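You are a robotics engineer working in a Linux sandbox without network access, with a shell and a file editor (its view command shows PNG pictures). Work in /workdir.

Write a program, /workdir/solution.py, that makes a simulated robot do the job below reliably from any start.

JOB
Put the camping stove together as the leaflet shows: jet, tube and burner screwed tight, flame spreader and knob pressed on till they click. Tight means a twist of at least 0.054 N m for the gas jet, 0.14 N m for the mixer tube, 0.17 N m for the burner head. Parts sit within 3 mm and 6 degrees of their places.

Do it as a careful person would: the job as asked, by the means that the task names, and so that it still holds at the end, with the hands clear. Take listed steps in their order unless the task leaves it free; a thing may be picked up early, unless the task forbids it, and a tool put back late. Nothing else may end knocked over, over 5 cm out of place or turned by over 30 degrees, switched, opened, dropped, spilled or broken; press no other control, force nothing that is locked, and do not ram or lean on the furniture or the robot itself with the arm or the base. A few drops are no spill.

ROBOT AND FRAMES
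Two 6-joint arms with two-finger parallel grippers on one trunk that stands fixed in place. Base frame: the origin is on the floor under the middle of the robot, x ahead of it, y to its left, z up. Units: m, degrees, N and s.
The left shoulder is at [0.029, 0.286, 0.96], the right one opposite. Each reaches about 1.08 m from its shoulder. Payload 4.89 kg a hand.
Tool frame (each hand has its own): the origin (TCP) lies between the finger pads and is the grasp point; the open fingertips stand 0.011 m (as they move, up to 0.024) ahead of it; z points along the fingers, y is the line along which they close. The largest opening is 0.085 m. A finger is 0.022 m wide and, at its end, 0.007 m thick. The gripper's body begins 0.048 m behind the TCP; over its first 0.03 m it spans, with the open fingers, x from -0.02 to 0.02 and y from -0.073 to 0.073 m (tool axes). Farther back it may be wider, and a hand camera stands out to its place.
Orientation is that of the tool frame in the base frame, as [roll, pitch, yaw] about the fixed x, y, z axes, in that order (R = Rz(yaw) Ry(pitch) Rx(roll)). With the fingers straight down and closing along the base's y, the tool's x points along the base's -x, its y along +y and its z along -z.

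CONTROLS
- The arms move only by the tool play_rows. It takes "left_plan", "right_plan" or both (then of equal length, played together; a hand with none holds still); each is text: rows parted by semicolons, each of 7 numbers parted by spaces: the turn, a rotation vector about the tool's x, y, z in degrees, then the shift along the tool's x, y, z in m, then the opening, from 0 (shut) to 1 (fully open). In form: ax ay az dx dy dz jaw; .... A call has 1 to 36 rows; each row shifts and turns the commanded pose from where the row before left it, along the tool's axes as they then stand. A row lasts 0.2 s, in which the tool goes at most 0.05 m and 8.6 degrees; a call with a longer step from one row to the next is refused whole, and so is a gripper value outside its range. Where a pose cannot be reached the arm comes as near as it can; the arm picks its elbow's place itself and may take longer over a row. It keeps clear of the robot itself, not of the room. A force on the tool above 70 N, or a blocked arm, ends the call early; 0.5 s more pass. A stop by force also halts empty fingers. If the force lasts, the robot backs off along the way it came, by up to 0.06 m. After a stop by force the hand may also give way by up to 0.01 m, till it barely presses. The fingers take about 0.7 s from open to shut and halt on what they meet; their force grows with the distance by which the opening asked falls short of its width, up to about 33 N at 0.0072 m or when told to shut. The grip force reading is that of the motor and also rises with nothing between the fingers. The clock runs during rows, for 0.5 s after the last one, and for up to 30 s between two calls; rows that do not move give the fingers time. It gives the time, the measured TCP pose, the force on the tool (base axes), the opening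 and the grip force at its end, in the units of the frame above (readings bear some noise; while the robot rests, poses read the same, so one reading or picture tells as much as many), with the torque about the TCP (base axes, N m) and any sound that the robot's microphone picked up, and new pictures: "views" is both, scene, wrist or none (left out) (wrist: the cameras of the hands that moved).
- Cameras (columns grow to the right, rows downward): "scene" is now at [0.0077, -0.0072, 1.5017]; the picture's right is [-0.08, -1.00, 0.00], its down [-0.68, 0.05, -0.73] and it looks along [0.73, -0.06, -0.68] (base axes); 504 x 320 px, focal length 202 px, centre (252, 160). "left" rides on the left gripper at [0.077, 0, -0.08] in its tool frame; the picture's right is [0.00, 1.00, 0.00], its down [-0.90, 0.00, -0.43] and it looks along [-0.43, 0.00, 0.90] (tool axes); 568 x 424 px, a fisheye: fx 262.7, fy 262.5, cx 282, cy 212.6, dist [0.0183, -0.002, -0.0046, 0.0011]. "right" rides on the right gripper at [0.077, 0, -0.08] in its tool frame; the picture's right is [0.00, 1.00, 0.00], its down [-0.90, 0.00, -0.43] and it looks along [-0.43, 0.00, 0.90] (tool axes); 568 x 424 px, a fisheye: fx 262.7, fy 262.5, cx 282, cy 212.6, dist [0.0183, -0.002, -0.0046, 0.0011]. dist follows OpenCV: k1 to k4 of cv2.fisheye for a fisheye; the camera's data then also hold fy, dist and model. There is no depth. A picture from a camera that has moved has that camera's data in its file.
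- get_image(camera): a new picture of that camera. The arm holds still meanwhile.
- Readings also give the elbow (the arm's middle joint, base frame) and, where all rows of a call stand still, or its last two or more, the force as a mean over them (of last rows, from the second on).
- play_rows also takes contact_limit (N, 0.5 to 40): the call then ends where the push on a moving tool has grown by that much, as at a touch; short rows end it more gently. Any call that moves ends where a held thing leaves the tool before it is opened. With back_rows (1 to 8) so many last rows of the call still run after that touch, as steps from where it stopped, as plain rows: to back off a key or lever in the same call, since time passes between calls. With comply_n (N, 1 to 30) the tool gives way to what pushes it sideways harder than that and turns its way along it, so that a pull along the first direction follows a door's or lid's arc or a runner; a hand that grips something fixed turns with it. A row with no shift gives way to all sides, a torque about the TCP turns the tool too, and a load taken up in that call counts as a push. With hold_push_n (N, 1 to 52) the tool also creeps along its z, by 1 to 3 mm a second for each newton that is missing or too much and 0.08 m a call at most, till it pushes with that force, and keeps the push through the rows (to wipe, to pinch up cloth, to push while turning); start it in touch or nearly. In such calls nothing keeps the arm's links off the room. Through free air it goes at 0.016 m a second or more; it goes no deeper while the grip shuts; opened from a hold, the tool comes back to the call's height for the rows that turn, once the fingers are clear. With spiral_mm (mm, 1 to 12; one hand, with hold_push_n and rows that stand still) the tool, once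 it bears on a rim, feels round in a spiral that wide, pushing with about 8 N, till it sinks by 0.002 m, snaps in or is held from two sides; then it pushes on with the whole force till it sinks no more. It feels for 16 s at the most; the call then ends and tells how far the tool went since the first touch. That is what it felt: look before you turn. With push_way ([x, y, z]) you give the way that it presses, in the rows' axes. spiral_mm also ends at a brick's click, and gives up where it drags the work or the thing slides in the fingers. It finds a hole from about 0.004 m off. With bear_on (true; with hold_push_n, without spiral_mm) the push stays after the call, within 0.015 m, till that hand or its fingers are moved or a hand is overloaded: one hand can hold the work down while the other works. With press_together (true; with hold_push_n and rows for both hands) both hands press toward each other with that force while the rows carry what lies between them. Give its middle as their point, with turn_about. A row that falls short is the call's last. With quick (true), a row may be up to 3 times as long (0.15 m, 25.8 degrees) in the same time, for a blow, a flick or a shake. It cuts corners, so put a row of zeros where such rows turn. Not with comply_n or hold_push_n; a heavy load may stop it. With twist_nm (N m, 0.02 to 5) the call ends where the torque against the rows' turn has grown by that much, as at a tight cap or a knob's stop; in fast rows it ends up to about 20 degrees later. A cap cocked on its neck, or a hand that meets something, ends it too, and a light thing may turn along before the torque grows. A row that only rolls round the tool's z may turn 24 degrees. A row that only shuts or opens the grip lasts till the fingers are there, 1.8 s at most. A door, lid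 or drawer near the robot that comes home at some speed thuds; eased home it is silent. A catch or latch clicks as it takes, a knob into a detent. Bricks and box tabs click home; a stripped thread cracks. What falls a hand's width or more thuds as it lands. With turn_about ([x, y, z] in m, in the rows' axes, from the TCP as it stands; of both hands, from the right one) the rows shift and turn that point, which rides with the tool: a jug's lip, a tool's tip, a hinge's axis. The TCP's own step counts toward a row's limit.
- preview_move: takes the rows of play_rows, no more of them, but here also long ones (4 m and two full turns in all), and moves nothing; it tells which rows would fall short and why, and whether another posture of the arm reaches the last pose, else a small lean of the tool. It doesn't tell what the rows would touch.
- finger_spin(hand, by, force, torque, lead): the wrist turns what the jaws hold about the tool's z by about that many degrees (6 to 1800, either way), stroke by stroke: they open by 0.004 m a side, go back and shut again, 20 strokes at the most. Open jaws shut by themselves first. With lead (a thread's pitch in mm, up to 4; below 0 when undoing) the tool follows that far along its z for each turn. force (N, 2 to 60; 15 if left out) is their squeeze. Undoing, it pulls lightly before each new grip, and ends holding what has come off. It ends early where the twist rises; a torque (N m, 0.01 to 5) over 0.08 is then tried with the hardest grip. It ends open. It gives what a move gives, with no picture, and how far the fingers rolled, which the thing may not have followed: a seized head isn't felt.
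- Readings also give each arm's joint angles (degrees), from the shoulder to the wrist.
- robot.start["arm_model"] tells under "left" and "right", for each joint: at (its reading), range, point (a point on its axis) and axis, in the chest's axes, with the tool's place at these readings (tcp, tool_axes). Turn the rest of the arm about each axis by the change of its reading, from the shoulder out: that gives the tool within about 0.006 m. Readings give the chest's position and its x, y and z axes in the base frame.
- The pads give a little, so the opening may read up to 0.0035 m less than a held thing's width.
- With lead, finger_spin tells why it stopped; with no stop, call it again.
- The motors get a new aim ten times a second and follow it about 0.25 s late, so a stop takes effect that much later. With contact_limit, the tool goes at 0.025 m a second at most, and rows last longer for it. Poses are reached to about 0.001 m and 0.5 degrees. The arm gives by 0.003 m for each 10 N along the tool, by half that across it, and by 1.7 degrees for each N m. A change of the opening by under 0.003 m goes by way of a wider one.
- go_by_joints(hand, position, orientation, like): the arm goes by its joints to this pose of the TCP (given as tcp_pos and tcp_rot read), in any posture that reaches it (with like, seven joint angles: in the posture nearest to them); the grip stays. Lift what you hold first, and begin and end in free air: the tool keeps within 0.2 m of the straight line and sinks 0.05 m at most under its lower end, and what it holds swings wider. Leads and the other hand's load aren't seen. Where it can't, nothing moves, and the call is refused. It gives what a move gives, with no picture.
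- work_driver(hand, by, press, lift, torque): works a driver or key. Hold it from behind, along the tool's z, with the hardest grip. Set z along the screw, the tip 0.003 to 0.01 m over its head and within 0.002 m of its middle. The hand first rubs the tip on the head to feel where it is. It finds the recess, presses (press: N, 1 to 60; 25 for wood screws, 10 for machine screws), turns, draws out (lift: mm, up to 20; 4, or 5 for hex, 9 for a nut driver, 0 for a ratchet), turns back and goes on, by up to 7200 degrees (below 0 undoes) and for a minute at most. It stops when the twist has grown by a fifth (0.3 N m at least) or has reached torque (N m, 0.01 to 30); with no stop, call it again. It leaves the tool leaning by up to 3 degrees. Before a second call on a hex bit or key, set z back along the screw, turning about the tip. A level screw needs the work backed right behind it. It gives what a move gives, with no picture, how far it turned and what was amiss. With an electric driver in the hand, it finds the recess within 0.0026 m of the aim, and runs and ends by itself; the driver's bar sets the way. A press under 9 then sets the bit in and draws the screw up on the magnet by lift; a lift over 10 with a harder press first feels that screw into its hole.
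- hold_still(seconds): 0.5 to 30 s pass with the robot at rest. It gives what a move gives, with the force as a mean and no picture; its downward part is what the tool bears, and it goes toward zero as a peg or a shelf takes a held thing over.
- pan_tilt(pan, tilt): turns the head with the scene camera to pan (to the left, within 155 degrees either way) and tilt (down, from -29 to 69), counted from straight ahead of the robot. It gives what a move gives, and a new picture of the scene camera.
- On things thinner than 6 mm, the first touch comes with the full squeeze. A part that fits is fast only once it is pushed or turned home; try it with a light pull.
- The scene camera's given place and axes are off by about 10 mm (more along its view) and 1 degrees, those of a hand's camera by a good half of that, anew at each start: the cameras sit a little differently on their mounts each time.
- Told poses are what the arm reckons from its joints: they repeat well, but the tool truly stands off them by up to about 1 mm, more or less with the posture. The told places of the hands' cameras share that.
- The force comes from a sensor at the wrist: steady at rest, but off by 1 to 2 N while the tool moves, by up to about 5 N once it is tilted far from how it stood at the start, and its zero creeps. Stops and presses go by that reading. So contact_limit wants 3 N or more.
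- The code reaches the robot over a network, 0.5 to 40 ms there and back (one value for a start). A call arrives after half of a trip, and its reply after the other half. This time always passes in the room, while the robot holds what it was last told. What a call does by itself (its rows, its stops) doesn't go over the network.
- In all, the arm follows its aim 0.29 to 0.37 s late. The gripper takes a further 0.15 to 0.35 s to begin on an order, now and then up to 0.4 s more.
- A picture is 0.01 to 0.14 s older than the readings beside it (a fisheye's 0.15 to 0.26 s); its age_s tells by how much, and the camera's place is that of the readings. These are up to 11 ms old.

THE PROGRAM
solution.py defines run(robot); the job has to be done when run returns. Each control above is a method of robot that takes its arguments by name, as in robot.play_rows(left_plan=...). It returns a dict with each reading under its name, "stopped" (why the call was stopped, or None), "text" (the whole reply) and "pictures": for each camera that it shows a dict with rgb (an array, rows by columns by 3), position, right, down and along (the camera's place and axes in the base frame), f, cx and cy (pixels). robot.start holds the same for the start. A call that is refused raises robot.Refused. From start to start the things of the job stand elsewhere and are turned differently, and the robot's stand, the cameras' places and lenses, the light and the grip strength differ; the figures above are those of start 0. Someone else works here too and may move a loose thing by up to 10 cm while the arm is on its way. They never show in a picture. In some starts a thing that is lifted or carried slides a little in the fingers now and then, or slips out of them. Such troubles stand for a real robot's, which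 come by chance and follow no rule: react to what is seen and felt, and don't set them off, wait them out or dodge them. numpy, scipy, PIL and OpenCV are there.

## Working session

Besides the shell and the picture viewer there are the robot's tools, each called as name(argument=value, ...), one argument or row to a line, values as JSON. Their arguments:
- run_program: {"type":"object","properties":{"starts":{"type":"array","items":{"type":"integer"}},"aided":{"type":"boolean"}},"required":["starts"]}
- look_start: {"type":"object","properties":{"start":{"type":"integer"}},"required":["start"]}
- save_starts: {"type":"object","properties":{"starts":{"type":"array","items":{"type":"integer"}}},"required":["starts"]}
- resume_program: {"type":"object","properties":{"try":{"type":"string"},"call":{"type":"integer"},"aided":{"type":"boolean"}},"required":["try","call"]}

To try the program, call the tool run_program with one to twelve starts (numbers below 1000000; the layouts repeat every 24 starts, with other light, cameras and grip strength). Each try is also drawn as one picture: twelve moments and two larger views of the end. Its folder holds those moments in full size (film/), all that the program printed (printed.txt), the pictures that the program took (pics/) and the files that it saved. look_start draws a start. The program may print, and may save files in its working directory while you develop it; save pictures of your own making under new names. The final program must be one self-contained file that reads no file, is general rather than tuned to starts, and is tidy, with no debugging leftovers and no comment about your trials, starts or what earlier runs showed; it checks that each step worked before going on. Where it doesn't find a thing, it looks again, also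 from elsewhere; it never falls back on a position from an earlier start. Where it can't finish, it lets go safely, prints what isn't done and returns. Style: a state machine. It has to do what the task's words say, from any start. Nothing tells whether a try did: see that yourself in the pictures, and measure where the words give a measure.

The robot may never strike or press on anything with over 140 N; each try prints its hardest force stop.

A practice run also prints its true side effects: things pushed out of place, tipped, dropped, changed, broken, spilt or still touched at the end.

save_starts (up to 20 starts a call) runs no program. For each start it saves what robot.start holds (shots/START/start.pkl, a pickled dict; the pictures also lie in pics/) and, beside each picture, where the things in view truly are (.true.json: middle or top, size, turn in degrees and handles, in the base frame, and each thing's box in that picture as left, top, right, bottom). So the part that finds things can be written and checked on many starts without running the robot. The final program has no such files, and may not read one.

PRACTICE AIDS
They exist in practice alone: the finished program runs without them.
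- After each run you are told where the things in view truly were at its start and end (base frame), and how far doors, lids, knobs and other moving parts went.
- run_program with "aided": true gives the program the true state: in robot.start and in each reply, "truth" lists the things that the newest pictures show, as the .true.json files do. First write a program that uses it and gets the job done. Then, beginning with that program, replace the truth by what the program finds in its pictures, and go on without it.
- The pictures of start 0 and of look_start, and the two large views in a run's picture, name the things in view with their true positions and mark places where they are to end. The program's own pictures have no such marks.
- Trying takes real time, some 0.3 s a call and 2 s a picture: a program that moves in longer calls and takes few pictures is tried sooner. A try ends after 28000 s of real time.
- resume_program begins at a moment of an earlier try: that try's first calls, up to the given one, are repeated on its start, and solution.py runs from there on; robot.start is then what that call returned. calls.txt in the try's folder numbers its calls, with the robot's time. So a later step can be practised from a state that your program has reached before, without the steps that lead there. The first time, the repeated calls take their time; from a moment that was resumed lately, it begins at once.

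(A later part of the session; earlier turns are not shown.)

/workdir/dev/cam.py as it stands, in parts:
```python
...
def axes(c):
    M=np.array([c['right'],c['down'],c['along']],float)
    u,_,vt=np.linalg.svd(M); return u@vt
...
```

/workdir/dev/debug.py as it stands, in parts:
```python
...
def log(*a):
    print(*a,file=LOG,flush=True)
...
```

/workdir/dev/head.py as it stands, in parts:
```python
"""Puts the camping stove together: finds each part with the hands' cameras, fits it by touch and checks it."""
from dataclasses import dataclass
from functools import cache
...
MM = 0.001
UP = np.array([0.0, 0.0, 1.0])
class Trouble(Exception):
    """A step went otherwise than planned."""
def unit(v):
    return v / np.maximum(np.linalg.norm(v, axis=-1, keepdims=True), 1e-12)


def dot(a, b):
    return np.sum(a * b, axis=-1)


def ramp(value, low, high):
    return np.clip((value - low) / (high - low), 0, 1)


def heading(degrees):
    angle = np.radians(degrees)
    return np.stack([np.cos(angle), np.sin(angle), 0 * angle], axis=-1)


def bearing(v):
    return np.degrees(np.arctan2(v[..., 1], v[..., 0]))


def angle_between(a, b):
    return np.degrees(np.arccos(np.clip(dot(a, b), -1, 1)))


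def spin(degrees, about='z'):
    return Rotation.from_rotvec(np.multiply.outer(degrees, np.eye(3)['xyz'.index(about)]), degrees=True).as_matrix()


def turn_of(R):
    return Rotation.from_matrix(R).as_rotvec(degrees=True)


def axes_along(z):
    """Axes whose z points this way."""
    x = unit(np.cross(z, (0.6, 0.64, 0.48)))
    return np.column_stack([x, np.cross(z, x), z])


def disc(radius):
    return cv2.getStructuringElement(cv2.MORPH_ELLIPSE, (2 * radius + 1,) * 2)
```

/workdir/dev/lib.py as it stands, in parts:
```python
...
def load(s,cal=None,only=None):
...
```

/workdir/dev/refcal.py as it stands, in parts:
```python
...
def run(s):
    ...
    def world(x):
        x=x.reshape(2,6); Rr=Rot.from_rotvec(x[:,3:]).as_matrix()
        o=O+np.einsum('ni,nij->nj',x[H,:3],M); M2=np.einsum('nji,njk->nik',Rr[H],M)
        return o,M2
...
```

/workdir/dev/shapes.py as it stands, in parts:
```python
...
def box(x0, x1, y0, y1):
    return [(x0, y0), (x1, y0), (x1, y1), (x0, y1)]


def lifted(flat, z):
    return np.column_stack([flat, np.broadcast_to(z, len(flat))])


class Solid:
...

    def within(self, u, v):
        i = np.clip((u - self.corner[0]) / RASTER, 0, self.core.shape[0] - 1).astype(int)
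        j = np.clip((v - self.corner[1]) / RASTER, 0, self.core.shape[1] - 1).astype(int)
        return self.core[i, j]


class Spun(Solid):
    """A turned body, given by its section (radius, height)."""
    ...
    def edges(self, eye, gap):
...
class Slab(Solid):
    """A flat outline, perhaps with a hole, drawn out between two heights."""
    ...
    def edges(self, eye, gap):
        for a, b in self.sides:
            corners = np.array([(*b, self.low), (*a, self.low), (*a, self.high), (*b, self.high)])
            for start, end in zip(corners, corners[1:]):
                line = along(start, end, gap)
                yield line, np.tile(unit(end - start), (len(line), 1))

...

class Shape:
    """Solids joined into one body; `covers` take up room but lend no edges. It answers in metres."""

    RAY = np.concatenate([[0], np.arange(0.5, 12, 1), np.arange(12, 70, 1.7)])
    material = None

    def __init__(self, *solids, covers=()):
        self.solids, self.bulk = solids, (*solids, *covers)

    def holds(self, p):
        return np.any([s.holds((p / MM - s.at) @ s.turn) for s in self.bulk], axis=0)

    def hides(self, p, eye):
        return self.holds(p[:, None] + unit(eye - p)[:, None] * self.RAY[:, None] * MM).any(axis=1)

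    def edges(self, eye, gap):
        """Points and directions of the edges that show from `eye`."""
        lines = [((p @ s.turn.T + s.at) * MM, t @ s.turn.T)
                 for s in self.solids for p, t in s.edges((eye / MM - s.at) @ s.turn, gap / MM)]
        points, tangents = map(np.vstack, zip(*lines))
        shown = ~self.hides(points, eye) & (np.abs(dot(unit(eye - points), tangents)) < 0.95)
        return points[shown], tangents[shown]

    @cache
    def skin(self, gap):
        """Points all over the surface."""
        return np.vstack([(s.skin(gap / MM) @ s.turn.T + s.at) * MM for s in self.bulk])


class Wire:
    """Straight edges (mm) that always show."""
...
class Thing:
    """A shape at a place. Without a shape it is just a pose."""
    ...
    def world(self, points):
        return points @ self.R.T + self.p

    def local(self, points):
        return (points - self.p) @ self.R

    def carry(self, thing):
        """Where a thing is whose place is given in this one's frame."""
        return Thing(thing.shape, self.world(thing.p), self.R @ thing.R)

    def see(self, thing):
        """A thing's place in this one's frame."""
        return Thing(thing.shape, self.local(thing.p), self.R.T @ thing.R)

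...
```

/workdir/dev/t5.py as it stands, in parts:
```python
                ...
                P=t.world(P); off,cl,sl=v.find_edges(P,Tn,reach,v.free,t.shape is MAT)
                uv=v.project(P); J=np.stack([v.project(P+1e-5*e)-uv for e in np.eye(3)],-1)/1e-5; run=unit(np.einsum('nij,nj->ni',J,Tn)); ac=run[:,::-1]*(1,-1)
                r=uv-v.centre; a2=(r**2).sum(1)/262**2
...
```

```bash
cd /workdir/dev; python - <<'E'
s=open('shapes.py').read()
s=s.replace('''    def within(self, u, v):''','''    def placed(self, where):
        solid = copy(self)
        solid.at, solid.turn = where.world(self.at * MM) / MM, where.R @ self.turn
        return solid

    def within(self, u, v):''')
s=s.replace('''class Shape:''','''def rod(radius, low, high, **place):
    return Spun([(0, low), (radius, low), (radius, high), (0, high)], **place)


def ring(inner, outer, low, high, **place):
    return Spun([(inner, low), (outer, low), (outer, high), (inner, high)], **place)


class Shape:''')
open('shapes.py','w').write(s)
s=open('head.py').read()
s=s.replace("from dataclasses","from copy import copy\nfrom dataclasses")
open('head.py','w').write(s)
E
cat > kit.py <<'E'


# ---------------------------------------------------------------- the gripper and the kit (drawn in mm)

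FULL_OPENING = 0.0852


def finger_reach(width):
    """How far the fingertips stand ahead of the TCP at this opening."""
    return np.sqrt(0.05715 ** 2 - (width / 2 - 0.0053) ** 2) - 0.0324


@cache
def gripper_pieces(opening):
    """Two fingers, their two linkages and the palm, at an opening in mm."""
    half, tip = opening / 2, finger_reach(opening * MM) / MM
    finger = [(half, tip), (half + 7, tip), (half + 13, tip - 8), (half + 13, tip - 38), (half, tip - 38)]
    links = [(half - 2, tip - 34), (half + 32, tip - 42), (half + 32, tip - 58), (55, -80), (0, -80), (8, -66)]
    flat = np.array([[0, 0, 1], [1, 0, 0], [0, 1, 0]])
    return [Shape(Slab(np.multiply(outline, (side, 1)), -thick, thick, turn=flat))
            for outline, thick in ((finger, 11), (links, 19)) for side in (1, -1)] + [Shape(Slab(box(-31, 31, -37, 37), -100, -62))]


WRIST = Shape(rod(40, -190, -100), Slab(box(30, 100, -18, 18), -125, -84), Slab(box(-55, -30, -25, 25), -123, -83))
OPEN_FINGERS = Wire([(np.multiply(a, (1, side, 1)), np.multiply(b, (1, side, 1))) for side in (1, -1) for a, b in [
    ((11, 40, 7.8), (11, 48, 7.8)), ((11, 44.1, 6), (11, 44.1, -22)), ((11, 49.1, 6), (11, 49.1, 1)),
    ((-11, 42.9, 5), (-11, 42.9, -22)), ((7, 42.6, 10.6), (-7, 42.6, 10.6))]], 0.5)

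BOARD_THICKNESS, BOARD_HALF, MAT_HALF = 0.011, np.array([0.13, 0.25]), np.array([0.126, 0.246])
MAT_CORNERS = lifted(np.array(box(-1, 1, -1, 1)) * MAT_HALF / MM, 0)
MAT = Wire(zip(MAT_CORNERS, np.roll(MAT_CORNERS, -1, axis=0)), 4)
PEGS = Shape(ring(2.6, 7.1, 0, 11.2, at=(0, 205, 0)), rod(6.9, 0, 8.2, at=(0, 130, 0)),
             rod(6.9, 0, 8.2, at=(-75, -110, 0)), ring(2.7, 8.1, 0, 11.2, at=(-75, -175, 0)))
HOLDER_PLACES = np.array([(45, -110, 0), (45, -162, 0), (45, -214, 0)])
HOLDERS = Shape(*[Slab(box(-9.8, 9.8, -5.8, 5.8), 0, 17.3, box(-6.6, 6.6, -2, 2), at=at) for at in HOLDER_PLACES])
LEAFLET = Shape(Slab([(-3, 0), (193, 0), (193, 265), (170, 265), (-3, 6)], -220, 220, turn=spin(90, 'x')))
BASE = Shape(
    Spun([(0, 0), (24.9, 0), (24.9, 14.7), (9.6, 15), (9.6, 29), (7.2, 31.5), (7.2, 37.6), (3.1, 37.6), (3.1, 28), (0, 28)]),
    *[Slab(box(15, 75.7, -8.6, 8.6), 3.3, 9.8, turn=spin(a)) for a in (0, 120, 240)],
    *[Slab(box(48.2, 67.8, -5.7, 5.7), 9, 30.7, box(51.6, 64.4, -1.6, 1.6), turn=spin(a)) for a in (0, 120, 240)],
    rod(4.7, 20, 72, at=(0, 0, 10), turn=spin(-90, 'y')), Slab(box(-87.1, -68.8, -9, 9), 2, 18),
    rod(4.1, 5, 30, at=(-78, 0, 10), turn=spin(90, 'x')), rod(2.6, 17, 34, at=(-78, 0, 0)))


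class Part(Shape):
    """A part of the stove, standing on the origin.

    The pads take it at `width`, between the heights of `band`. `usual` is the score that a good
    picture of it earns, and `lying` the tilt at which it rests on its side.
    """

    def __init__(self, name, material, solid, width, band, usual, lying=90):
        super().__init__(solid)
        self.name, self.material, self.usual, self.lying = name, material, usual, lying
        self.round = isinstance(solid, Spun)
        self.width, self.band = width * MM, np.array(band) * MM
        self.outline = solid.outlines[0] * MM
        self.radius, self.height = self.outline.max(axis=0)
        self.middle = self.height / 2 * UP
        self.span = np.linalg.norm(self.outline - (0, self.height / 2), axis=1).max()

    def drop(self, axes):
        """How far the lowest point lies under the middle, for these directions of the axis."""
        r, z = self.outline.T
        return np.max(np.hypot(axes[..., :1], axes[..., 1:2]) * r - axes[..., 2:] * (z - self.height / 2), axis=-1)

    def posed(self, middle, axis):
        return Thing(self, middle - self.height / 2 * axis, axes_along(axis))


DISH = Part('priming dish', 'brass', Spun([(10.35, 0.3), (23.9, 0.8), (24.1, 8.6), (21.85, 8.6), (22.1, 1.6), (10.35, 1.9)]),
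            width=48, band=(1.5, 8.6), usual=0.75, lying=75)
WICK = Part('wick ring', 'white', ring(10.4, 18.2, 0, 9), width=36.6, band=(1.5, 9), usual=0.72)
JET = Part('gas jet', 'brass', Spun([(0, 0.5), (2.8, 0.5), (2.8, 6), (6.4, 6), (6.4, 15), (3.6, 16.5), (3, 18), (0, 18.5)]),
           width=12.6, band=(8.5, 15), usual=0.5)
TUBE = Part('mixer tube', 'steel', Spun([(7.8, 0), (14, 0), (14, 2.8), (10.85, 2.8), (10.9, 30.6), (7.9, 34.5), (7.3, 45.7),
                                         (4.85, 45.7), (4.85, 29), (7.8, 25)]), width=22, band=(16, 30), usual=0.37, lying=96)
COLLAR = Part('air collar', 'red', Spun([(11.25, 0.4), (14.5, 0), (14.5, 13), (11.25, 12.6)]), width=29.6, band=(3, 13), usual=0.78)
GUARD = Part('wind guard', 'black', Spun([(8.4, 0.4), (16, 0.6), (23, 3.3), (28.7, 7.7), (28.7, 17.2), (27.3, 17.4), (27.3, 9),
                                          (21.5, 4.6), (15, 2.1), (8.4, 1.1)]), width=57.2, band=(7.7, 17.2), usual=0.69, lying=65)
BURNER = Part('burner head', 'brass', Spun([(7, 0), (12, 0), (12.3, 7), (18.4, 15), (18.3, 29.3), (2.9, 28.6), (2.9, 20), (7, 12)]),
              width=37, band=(17, 29), usual=0.58)
SPREADER = Part('flame spreader', 'steel', Spun([(0, 0), (2.6, 0), (2.6, 9), (5.5, 9), (5.5, 11.7), (15, 11.7), (15, 19.5), (0, 22)]),
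                width=30, band=(11.7, 19.5), usual=0.45)
KNOB = Part('valve knob', 'blue', Spun([(3, 1), (12.5, 1), (12.7, 15), (7, 17.2), (0, 17.7), (0, 11), (3, 11)]),
            width=25.4, band=(5, 15), usual=0.6)
SUPPORT = Part('pot support', 'steel', Slab([(-6, 0), (6, 0), (6, 77), (8, 83), (34, 99), (34, 108), (-10, 108), (-10, 20), (-6, 20)],
                                            -1.5, 1.5, turn=spin(90, 'x')), width=3, band=(88, 106), usual=0.3)
ROUND_PARTS = DISH, WICK, JET, TUBE, COLLAR, GUARD, BURNER, SPREADER, KNOB


@dataclass(frozen=True)
class Step:
    """One step of the leaflet. Heights are those of the part's foot over the base's, in mm."""

    part: Part
    seat: float         # where it ends
    loose: float        # where it rests before it is screwed or pressed home
    stuck: float        # the lowest that it gets while it is off its place
    rim: float          # the highest that it may touch
    twist: float = 0    # N m to tighten it with, well over what is asked
    clicks: bool = False
    out: float = 0      # mm from the post ...
    way: float = 0      # ... in this direction

    def place(self, height):
        """The part in the base's frame."""
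        return Thing(self.part, (self.out * heading(self.way) + height * UP) * MM, spin(self.way + 180))


STEPS = (
    Step(DISH, 15.3, 15.3, stuck=24, rim=38),
    Step(WICK, 17.5, 23.5, stuck=29, rim=38),
    Step(JET, 32, 34, stuck=37.6, rim=38, twist=0.11),
    Step(TUBE, 30, 33, stuck=40, rim=51, twist=0.23),
    Step(COLLAR, 33, 33, stuck=42, rim=77),
    Step(GUARD, 62.5, 63.5, stuck=72, rim=80),
    Step(BURNER, 64.3, 67, stuck=73, rim=78, twist=0.28),
    Step(SPREADER, 85, 86, stuck=92, rim=95, clicks=True),
    Step(KNOB, 23, 24, stuck=32, rim=35, clicks=True, out=78, way=180),
    *(Step(SUPPORT, 11, 11, stuck=20, rim=32, out=58, way=way) for way in (0, 120, 240)))


@cache
def stove_shape(steps):
    """The base with these steps done. Parts that keep some play lend no edges."""
    solids = {step: step.part.solids[0].placed(step.place(step.seat)) for step in steps}
    return Shape(*BASE.solids, *(solids[step] for step in steps if step.twist),
                 covers=[solids[step] for step in steps if not step.twist])
E
cat > view.py <<'E'


# ---------------------------------------------------------------- pictures

CAMERA_PLACE = np.array([0.077, 0.0, -0.08])
CAMERA_AXES = np.array([[0, 1, 0], [-0.9026, 0, -0.4305], [-0.4305, 0, 0.9026]]).T
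FIXED = 1e-5


def sample(image, uv):
    flat = uv.reshape(len(uv), -1, 2).astype(np.float32)
    values = cv2.remap(image, flat, None, cv2.INTER_LINEAR, borderMode=cv2.BORDER_CONSTANT)
    return values.reshape(uv.shape[:-1] + image.shape[2:])


def warmth(tone):
    return np.log(tone[..., 0] / tone[..., 2])


class Mount(Thing):
    """A camera's place in its tool frame, and the colour in which it sees the board."""

    def __init__(self):
        super().__init__(None, CAMERA_PLACE, CAMERA_AXES)
        self.grey = np.full(3, 120, np.float32)


class View:
    """A picture of a hand's camera."""

    def __init__(self, picture, tcp, width, mount):
        told = np.array([picture['right'], picture['down'], picture['along']]).T
        self.hand = pose(tcp, Rotation.from_matrix(told @ CAMERA_AXES.T).as_matrix())
        self.mount, self.width = mount, width
        self.focal = np.array([picture['f'], picture['fy']])
        self.centre = np.array([picture['cx'], picture['cy']]) - 0.5
        self.bend = np.append(picture['dist'][::-1], 1)
        self.rgb = cv2.GaussianBlur(np.asarray(picture['rgb'], np.float32), (0, 0), 0.6)
        self.unmask()

    def unmask(self):
        """Marks as free all that the lens shows beside the gripper."""
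        circle = cv2.circle(np.zeros(self.rgb.shape[:2], np.uint8), np.int32(self.centre), int(1.05 * self.focal[0]), 1, -1)
        self.frame = self.free = np.pad(circle[3:-3], ((3, 3), (0, 0)))
        for shape in gripper_pieces(round(self.width / MM)):
            self.mask(self.hand.carry(Thing(shape)))

    def mask(self, thing):
        outline = cv2.convexHull(np.int32(self.project(thing.skin(4 * MM))))
        self.free = cv2.polylines(cv2.fillConvexPoly(self.free.copy(), outline, 0), [outline], True, 0, 5)

    @property
    def eye(self):
        return self.hand.world(self.mount.p)

    def project(self, points):
        q = (points - self.eye) @ (self.hand.R @ self.mount.R)
        off = np.hypot(q[..., 0], q[..., 1]) + 1e-12
        angle = np.minimum(np.arctan2(off, q[..., 2]), 1.5)
        return self.centre + self.focal * q[..., :2] * (angle * np.polyval(self.bend, angle ** 2) / off)[..., None]

    def tone(self, uv):
        """Colours relative to the grey of the board."""
        return (sample(self.rgb, uv) + 3) / self.mount.grey

    def shows(self, points, held=False):
        return sample(self.frame if held else self.free, self.project(points)) > 0

    def find_edges(self, points, tangents, reach, wood=False):
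        """For model edges: how far across them (pixels) the picture has one, how clearly, and pixels per metre."""
        uv = self.project(points)
        slope = np.stack([self.project(points + 1e-5 * e) - uv for e in np.eye(3)], axis=-1) / 1e-5
        run = unit(np.einsum('nij,nj->ni', slope, tangents))
        across = run[:, ::-1] * (1, -1)
        steps = np.arange(-reach - 1, reach + 1.01, 0.5)
        strip = uv[:, None, None] + steps[:, None, None] * across[:, None, None] + np.array([[-1], [0], [1]]) * run[:, None, None]
        line = self.tone(strip).mean(axis=2)
        if wood:
            rise = np.maximum(warmth(line[:, :-2]) - warmth(line[:, 2:]), 0)
        else:
            rise = np.linalg.norm(line[:, 2:] - line[:, :-2], axis=-1) / (line[:, 1:-1].mean(axis=-1) + 0.3)
        before, here, after = rise[:, :-2], rise[:, 1:-1], rise[:, 2:]
        clear = here ** 2 / (here ** 2 + 0.06 ** 2) * (here >= before) * (here > after)
        best = np.argmax(np.sqrt(here) * clear * np.exp(-(steps[2:-2] / reach) ** 2), axis=1)
        before, here, after, clear = (a[np.arange(len(uv)), best] for a in (before, here, after, clear))
        offset = steps[2:-2][best] + 0.25 * np.clip((after - before) / (2 * here - before - after + 1e-9), -1, 1)
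        return offset, clear, np.einsum('ni,nij->nj', across, slope)


def adjust(leeway, sights, reaches):
    """Moves things and camera mounts till the model's edges lie on those of the pictures; gives the share that do.

    `leeway` tells for each thing or mount that may move how far it may be off (3 shifts, 3 turns).
    `sights` are (view, thing, held) triples: a held thing's place is in the tool frame.
    """
    slots = {thing: slice(6 * k, 6 * k + 6) for k, thing in enumerate(leeway)}
    stiffness = np.concatenate([1 / np.square(v) for v in leeway.values()])
    moved, models = np.zeros(len(stiffness)), []
    for view, thing, held in sights:
        eye = thing.local(view.mount.p if held else view.eye)
        models.append(thing.shape.edges(eye, 1.5 * np.linalg.norm(eye) / view.focal[0]))
    for reach in reaches:
        blocks = []
        for (view, thing, held), (points, tangents) in zip(sights, models):
            frame = view.hand if held else Thing(None)
            arms, points = points @ thing.R.T, frame.world(thing.world(points))
            offset, clear, slope = view.find_edges(points, tangents @ (frame.R @ thing.R).T, reach, thing.shape is MAT)
            rows = np.zeros((len(points), len(moved)))
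            if thing in slots:
                rows[:, slots[thing]] = np.hstack([slope @ frame.R, np.cross(arms, slope @ frame.R)])
            if view.mount in slots:
                rows[:, slots[view.mount]] = -np.hstack([slope @ view.hand.R, np.cross(points - view.eye, slope) @ view.hand.R])
            shown = view.shows(points, held)
            blocks.append((rows[shown], offset[shown], clear[shown]))
        rows, offset, clear = map(np.concatenate, zip(*blocks))
        step = np.zeros(len(moved))
        for _ in range(4):
            weight = clear / (1 + ((offset - rows @ step) / (0.15 * reach + 0.25)) ** 2) ** 2
            step = np.linalg.solve(rows.T * weight @ rows + np.diag(stiffness), rows.T @ (weight * offset) - stiffness * moved)
        moved += step
        for thing, slot in slots.items():
            after = thing.moved(step[slot][:3], np.degrees(step[slot][3:]))
            thing.p, thing.R = after.p, after.R
    return weight.sum() / (len(weight) + 20)


def fitted(thing, views, leeway, reaches, held=False):
    """A thing moved to where the views show it, and the share of its edges that they bear out."""
    thing = thing.moved()
    return thing, adjust({thing: leeway}, [(view, thing, held) for view in views], reaches)
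E
cat > motion.py <<'E'


# ---------------------------------------------------------------- arms

class Arm:
    """One arm: what it can reach, its moves in the base frame, and its camera."""

    UPPER_AND_FOREARM, WRIST_LINK, WRIST_TO_TCP, WRIST_OFFSET = 0.8168, 0.1002, 0.2419, 0.134
    MOST_ROLL = 166

    def __init__(self, robot, name):
        self.robot, self.name, self.mount = robot, name, Mount()
        self.sign = 1 if name == 'left' else -1
        self.shoulder = np.add(robot.start['chest position'], robot.start['arm_model'][name]['point'][0])
        self.home = self.posed(np.array([0.52, 0.45 * self.sign, 1.0]), -UP, 0)
        self.reply, self.heard = robot.start, ''
        self.opening, self.aim = FULL_OPENING, self.pose()

    def read(self, what):
        return np.array(self.reply[f'{self.name}_{what}'])

    def pose(self):
        return pose(self.read('tcp_pos'), Rotation.from_euler('xyz', self.read('tcp_rot'), degrees=True).as_matrix())

    def wrist(self, p, z):
        """The wrist's middle, the heading of the plane in which the arm folds, and the way of the link between."""
        middle = p - self.WRIST_TO_TCP * z
        out = middle - self.shoulder
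        plane = bearing(out) + self.sign * np.degrees(np.arcsin(np.minimum(self.WRIST_OFFSET / np.hypot(out[..., 0], out[..., 1]), 1)))
        return middle, plane, unit(np.cross(z, heading(plane + 90)))

    def slack(self, at):
        """How much farther the arm could stretch at a pose."""
        middle, plane, link = self.wrist(at.p, at.axis)
        out = middle - self.WRIST_LINK * link - self.shoulder
        return self.UPPER_AND_FOREARM - np.hypot(dot(out, heading(plane)), out[..., 2])

    def roll(self, at):
        link = self.wrist(at.p, at.axis)[2]
        return np.degrees(np.arctan2(dot(at.R[..., 1], link), -dot(at.R[..., 0], link)))

    def posed(self, p, z, roll):
        """The pose with the TCP at p, the fingers along z and the wrist at this roll."""
        link, angle = self.wrist(p, z)[2], np.radians(roll)[..., None]
        x = -np.cos(angle) * link - np.sin(angle) * np.cross(z, link)
        z = np.broadcast_to(z, x.shape)
        return pose(np.broadcast_to(p, x.shape), np.stack([x, np.cross(z, x), z], axis=-1))

    def between(self, start, end, share):
        return self.posed(start.p + (end.p - start.p) * share, unit(start.axis + (end.axis - start.axis) * share),
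                          self.roll(start) + (self.roll(end) - self.roll(start)) * share)

    def line(self, start, end, step):
        """Poses from start to end that are no more than a row apart."""
        turn = abs(self.roll(end) - self.roll(start)) + angle_between(start.axis, end.axis)
        count = max(int(np.linalg.norm(end.p - start.p) / step + turn / 12), 1)
        while True:
            poses = [self.between(start, end, k / count) for k in range(count + 1)]
            if all(np.linalg.norm(turn_of(a.R.T @ b.R)) < 8.3 and np.linalg.norm(b.p - a.p) < 1.2 * step for a, b in zip(poses, poses[1:])):
                return poses[1:]
            count += 1

    def follow(self, poses, rest=1, **options):
        """Steps through closely spaced poses; returns why it was stopped, or None."""
        rows = []
        for at in [*poses, *[None] * rest]:
            step = self.aim.see(at or self.aim)
            rows.append(' '.join(f'{v:.6f}' for v in (*turn_of(step.R), *step.p, np.clip(self.opening / FULL_OPENING, 0, 1))))
            self.aim = at or self.aim
        for first in range(0, len(rows), 36):
            self.reply = self.robot.play_rows(**{self.name + '_plan': ';'.join(rows[first:first + 36])}, **options)
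            self.heard += ''.join(line for line in self.reply['text'].split('\n') if 'heard' in line)
            stopped = self.reply['stopped'] or ('out of reach' if 'out of reach' in self.reply['text'] else None)
            if stopped:
                self.aim = self.pose()
                if 'as was asked' not in stopped and 'amount asked' not in stopped:
                    raise Trouble(f'{self.name} arm: {stopped}')
                return stopped
        if np.linalg.norm(self.pose().p - self.aim.p) > 0.0015:
            self.aim = self.pose()
        return None

    def move(self, goal, step=0.035, **options):
        return self.follow(self.line(self.aim, goal, step), **options)

    def rolls(self, degrees, step=20):
        count = int(abs(degrees) / step) + 1
        return [self.aim.moved(turn=self.aim.axis * degrees * (k + 1) / count) for k in range(count)]

    def feel(self, goal, force=5):
        """Creeps to a pose; tells whether it touched something on the way."""
        return bool(self.move(goal, step=0.003, rest=0, contact_limit=force))

    def grip(self, opening):
        self.opening = opening
        self.follow([])
        return float(self.read('width'))

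    def look(self):
        self.reply = self.robot.get_image(camera=self.name)
        return View(self.reply['pictures'][self.name], self.read('tcp_pos'), float(self.read('width')), self.mount)

    def look_round(self, rolls):
        views = []
        for roll in rolls:
            self.follow(self.rolls(roll - self.roll(self.aim)), rest=3)
            views.append(self.look())
        return views
E
cat > plan.py <<'E'


# ---------------------------------------------------------------- planning

HOVER = 0.035
STEEPEST = 66


@cache
def hand_points(*openings):
    """Points on the fingers' ends and on the rest of the hand, over these openings (mm)."""
    tips, rest = [], [WRIST.skin(9 * MM)]
    for opening in openings:
        pieces = gripper_pieces(opening)
        fingers = np.vstack([piece.skin(2.5 * MM) for piece in pieces[:2]])
        near_end = fingers[:, 2] > finger_reach(opening * MM) - 0.014
        tips += [fingers[near_end], fingers[~near_end][::3]]
    rest += [piece.skin(9 * MM) for piece in gripper_pieces(max(openings))[2:]]
    return np.vstack(tips), np.vstack(rest)


class Terrain:
    """The heights of all that stands on the table, widened by various margins."""

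    CORNER, SIZE = np.array([0.4, -0.7]), np.array([1000, 1400])

    def __init__(self, board, things):
        self.board = board
        heights = np.full(self.SIZE, board.p[2] - BOARD_THICKNESS, np.float32)
        outline = board.world(lifted(np.array(box(-1, 1, -1, 1)) * BOARD_HALF, 0))
        cv2.fillConvexPoly(heights, np.column_stack(self.cells(outline)[::-1]), board.p[2])
        for thing in things:
            points = thing.skin(3 * MM if thing.shape is LEAFLET else MM)
            np.maximum.at(heights, self.cells(points), points[:, 2])
        self.close = cv2.dilate(heights, disc(2))
        self.ample = cv2.dilate(self.close, disc(6))
        self.wide = np.kron(cv2.dilate(self.ample[::10, ::10], disc(6)), np.ones((10, 10), np.float32))

    def cells(self, points):
        cells = np.clip(np.int32((points[..., :2] - self.CORNER) / MM + 0.5), 0, self.SIZE - 1)
        return cells[..., 0], cells[..., 1]

    def over(self, heights, at, points):
        """How high the lowest of some points of the tool is over the heights, for one pose or many."""
        points = points @ np.swapaxes(at.R, -1, -2) + at.p[..., None, :]
        return np.min(points[..., 2] - heights[self.cells(points)], axis=-1)

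    def over_wrist(self, arm, at):
        middle, plane, link = arm.wrist(at.p, at.axis)
        knee = middle - arm.WRIST_LINK * link
        joints = np.array([middle, knee, knee + arm.sign * arm.WRIST_OFFSET * heading(plane + 90)])
        return np.min(joints[..., 2] - self.wide[self.cells(joints)], axis=0) - 0.07

    def headroom(self, arm, at, opening, load=None):
        """How far the arm's end, with its load, could sink before it comes near anything."""
        points = [*hand_points(round(opening / MM)), *([load.skin(4 * MM)] if load else [])]
        return np.minimum(self.over(self.ample, at, np.vstack(points)), self.over_wrist(arm, at))


@dataclass
class Grasp:
    """The tool's pose in a part's frame, and the room that the open fingers leave on each side."""

    cost: float
    at: Thing
    room: float

    @property
    def lean(self):
        return angle_between(self.at.axis, -UP)


@cache
def grasps(part):
    """Ways to take a part between the pads, the best first."""
    tip, (low, high) = finger_reach(part.width), part.band
    line = np.arange(0.25 * MM, part.height, 0.5 * MM)
    skin = part.skin(2 * MM)
    wider = skin[np.abs(skin[:, 1]) > part.width / 2 + 0.6 * MM]
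    found = []
    for lean in (*range(-170, -20, 10), *range(-20, 21, 4), *range(30, 181, 10)):
        R = spin(lean, 'y') @ np.diag([-1, 1, -1])
        for aside in np.array([0, -3, 3, -6, 6]) * MM:
            for depth in (high - low) / 2 + np.arange(-6, 6.1, 1.5) * MM:
                at = pose((low + high) / 2 * UP - R @ (aside, 0, tip - depth), R)
                on_line, on_wider = at.local(line[:, None] * UP), at.local(wider)
                touched = line[(np.abs(on_line[:, 0]) < 0.009) & (on_line[:, 2] < tip - 0.0015 * abs(R[2, 0]))]
                held = np.sum((touched > low) & (touched < high)) * 0.5 * MM
                if held < 0.0035 or np.any((np.abs(on_wider[:, 0]) < 0.012) & (on_wider[:, 2] < tip + MM)):
                    continue
                cost = 3 * (1 - held / (high - low)) + abs(aside) / 0.008 + abs(depth - (high - low) / 2) / 0.015 + min(abs(lean), 60) / 40
                found += [Grasp(cost, at, 0.006), Grasp(cost + 0.8, at, 0.003)]
    return sorted(found, key=lambda grasp: grasp.cost)


def approach(at):
    """The way up between the pads."""
    return unit(UP - at.R[..., 1] * at.R[..., 2:, 1])


def poses_round(thing, grasp, arms, terrain):
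    """The tool's poses for a grasp, all round a thing, and what each costs each arm (infinite where it can't be)."""
    turns = thing.R @ spin(np.arange(0, 360, 10 if thing.shape.round else 180))
    at = pose(thing.p + turns @ grasp.at.p, turns @ grasp.at.R)
    above = pose(at.p + HOVER * approach(at), at.R)
    tilt, costs = angle_between(at.axis, -UP), {}
    if tilt.min() > STEEPEST:
        return at, {arm: np.full(len(tilt), np.inf) for arm in arms}
    for arm, other in zip(arms, arms[::-1]):
        slack, roll = np.minimum(arm.slack(at) - 0.004, arm.slack(above)), np.abs(arm.roll(at))
        apart = np.minimum(*(np.linalg.norm((p - other.home.p)[:, :2], axis=1) for p in (at.p, arm.wrist(at.p, at.axis)[0])))
        fits = (tilt < STEEPEST) & (slack > 0.005) & (roll < arm.MOST_ROLL) & (apart > 0.3) & (terrain.over_wrist(arm, at) > 0)
        cost = tilt / 60 + (tilt / 50) ** 4 + np.abs(at.R[:, 2, 1]) * 2 + roll / 1000 + 0.3 * ramp(slack, 0.03, 0.005)
        costs[arm] = np.where(fits, cost, np.inf)
    open_to = np.isfinite(np.minimum(*costs.values()))
    if open_to.any():
        tips, rest = hand_points(round(thing.shape.width / MM), round((thing.shape.width + 2 * grasp.room) / MM))
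        way = pose(at.p[open_to] + np.multiply.outer([0, 0.4 * HOVER], approach(at)[open_to]), at.R[open_to])
        free = (terrain.over(terrain.close, way, tips) > 0.0012) & (terrain.over(terrain.ample, way, rest) > 0.004)
        crowded = 0.5 * (terrain.over(terrain.ample, way, tips)[0] < 0)
        for cost in costs.values():
            cost[open_to] += np.where(free.all(axis=0), crowded, np.inf)
    return at, costs


@dataclass
class Move:
    """A way to take a thing from where it is to a goal."""

    cost: float
    arm: Arm
    grasp: Grasp
    thing: Thing
    pick: Thing
    goal: Thing
    put: Thing


def plan_move(thing, goals, arms, terrain, favourite=None):
    """The best move of a thing to one of the goals, or None."""
    best = None
    for grasp in grasps(thing.shape):
        if best and grasp.cost >= best.cost:
            break
        if not any(abs(angle_between(goal.axis, UP) - grasp.lean) < STEEPEST for goal in goals):
            continue
        picks, pick_costs = poses_round(thing, grasp, arms, terrain)
        least = grasp.cost + min(cost.min() for cost in pick_costs.values())
        for goal in goals if least < (best.cost if best else np.inf) else ():
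            puts, put_costs = poses_round(goal, grasp, arms, terrain)
            for arm in arms:
                i, j = pick_costs[arm].argmin(), put_costs[arm].argmin()
                cost = grasp.cost + pick_costs[arm][i] + put_costs[arm][j] + 0.3 * (arm is not favourite)
                if cost < (best.cost if best else np.inf):
                    best = Move(cost, arm, grasp, thing, pose(picks.p[i], picks.R[i]), goal, pose(puts.p[j], puts.R[j]))
    return best


def free_spots(part, terrain, near, arms):
    """Places on the board with room for a part and the fingers; those close by and easy for both arms come first."""
    board = terrain.board
    spots = board.world(lifted(np.mgrid[-0.1:0.101:0.02, -0.22:0.221:0.02].reshape(2, -1).T, 0))
    rings = np.vstack([(part.span + 0.012) * share * heading(np.arange(0, 360, 15)) for share in (0.25, 0.5, 0.75, 1)])
    flat = np.all(np.abs(terrain.ample[terrain.cells(spots[:, None] + rings)] - board.p[2]) < MM, axis=1)
    spots = spots[flat]
    reach = np.min([arm.slack(arm.posed(spots + 0.06 * UP, -UP, 0)) for arm in arms], axis=0)
    cost = 4 * np.maximum(0.02 - reach, 0) + np.linalg.norm(spots - near, axis=1) + 2 * (terrain.wide[terrain.cells(spots)] - board.p[2])
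    chosen = []
    for spot in spots[np.argsort(cost)]:
        if all(np.linalg.norm(spot - other) > 0.07 for other in chosen):
            chosen.append(spot)
    return chosen[:4]


def resting(part, spot, tilt=0, way=0):
    axis = spin(way) @ spin(tilt, 'y') @ UP
    return part.posed(spot + part.drop(axis) * UP, axis)


def plan_set_down(thing, goal, arms, terrain, favourite=None):
    """A move that stands a round part on the board, or else lays it there, so that it can go on to its goal."""
    part = thing.shape
    spots = free_spots(part, terrain, thing.p, arms)
    for spot in spots:
        if goal is None or plan_move(resting(part, spot), [goal], arms, terrain):
            move = plan_move(thing, [resting(part, spot)], arms, terrain, favourite)
            if move:
                return move
    for spot in spots:
        ways = [resting(part, spot, part.lying, way) for way in range(0, 360, 45)]
        move = plan_move(thing, [way for way in ways if plan_move(way, [resting(part, spot)], arms, terrain)], arms, terrain, favourite)
        if move:
            return move
    return None


def plan_strokes(thing, arms, terrain):
    """The arm, its pose at the start of a stroke and the stroke's length, for screwing in a standing part."""
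    best = np.inf, None
    for grasp in grasps(thing.shape):
        if grasp.cost >= best[0]:
            break
        if grasp.lean > 25:
            continue
        at, costs = poses_round(thing, grasp, arms, terrain)
        for arm, cost in costs.items():
            rolls = arm.roll(at)
            for first in np.flatnonzero(np.isfinite(cost)):
                ahead = (first - np.arange(34)) % 36
                count = np.argmin(np.append(np.isfinite(cost[ahead]) & (rolls[ahead] >= rolls[first]), False))
                stroke = min((count - 1) // 6 * 60, 300)
                total = grasp.cost + cost[ahead[:count]].mean() + 120 / stroke if stroke else np.inf
                if total < best[0]:
                    best = total, (arm, grasp, pose(at.p[first], at.R[first]), stroke)
    return best[1]


def viewpoint(arm, point, terrain):
    """A pose from which the open hand can roll round with its camera on a point, or None."""
    best = np.inf, None
    for lean in range(0, 50, 6):
        z = spin(bearing(point - arm.shoulder)) @ spin(-lean, 'y') @ -UP
        for back in np.arange(0.07, 0.22, 0.015):
            at = arm.posed(point - back * z, z, np.arange(-120, 121, 20))
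            if arm.slack(at).min() > 0.012 and terrain.headroom(arm, at, FULL_OPENING).min() > 0.012:
                best = min(best, (back + 0.0015 * lean, arm.posed(point - back * z, z, 0)), key=lambda pair: pair[0])
                break
    return best[1]


def route(arm, goal, terrain, opening, load=None, step=0.035):
    """Poses that lead to a goal, passing low over what is in the way and leaning the tool where the arm is too short."""
    line = [arm.aim, *arm.line(arm.aim, goal, 0.012)]
    p, z, rolls = np.array([at.p for at in line]), np.array([at.axis for at in line]), np.array([arm.roll(at) for at in line])
    gone = np.cumsum([0, *(np.linalg.norm(np.diff(p[:, :2], axis=0), axis=1) + np.abs(np.diff(rolls)) * 0.001)])
    for _ in range(4):
        lack = np.maximum(0.014 - terrain.headroom(arm, arm.posed(p, z, rolls), opening, load), 0)
        slope = 0.7 * np.maximum(np.abs(gone - gone[:, None]) - 0.025, 0)
        p[:, 2] = np.maximum(p[:, 2], np.max(np.where(lack > 0, p[:, 2] + lack, 0) - slope, axis=1))
        for _ in range(3):
            short = np.maximum(0.004 - arm.slack(arm.posed(p, z, rolls)), 0)
            z = unit(z + (short / arm.WRIST_TO_TCP)[:, None] * heading(bearing(p - arm.shoulder)))
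    corners = [arm.posed(*corner) for corner in zip(p, z, rolls)]
    poses = arm.line(arm.aim, corners[0], 0.02)
    for corner, after in zip(corners[1:], [*corners[2:], None]):
        if not after or np.linalg.norm(after.p - poses[-1].p) > step or np.linalg.norm(turn_of(poses[-1].R.T @ after.R)) > 8.3:
            poses += arm.line(poses[-1], corner, step)
    return poses + poses[-1:] + arm.line(poses[-1], goal, 0.02)
E
```

```text
(no output)
```

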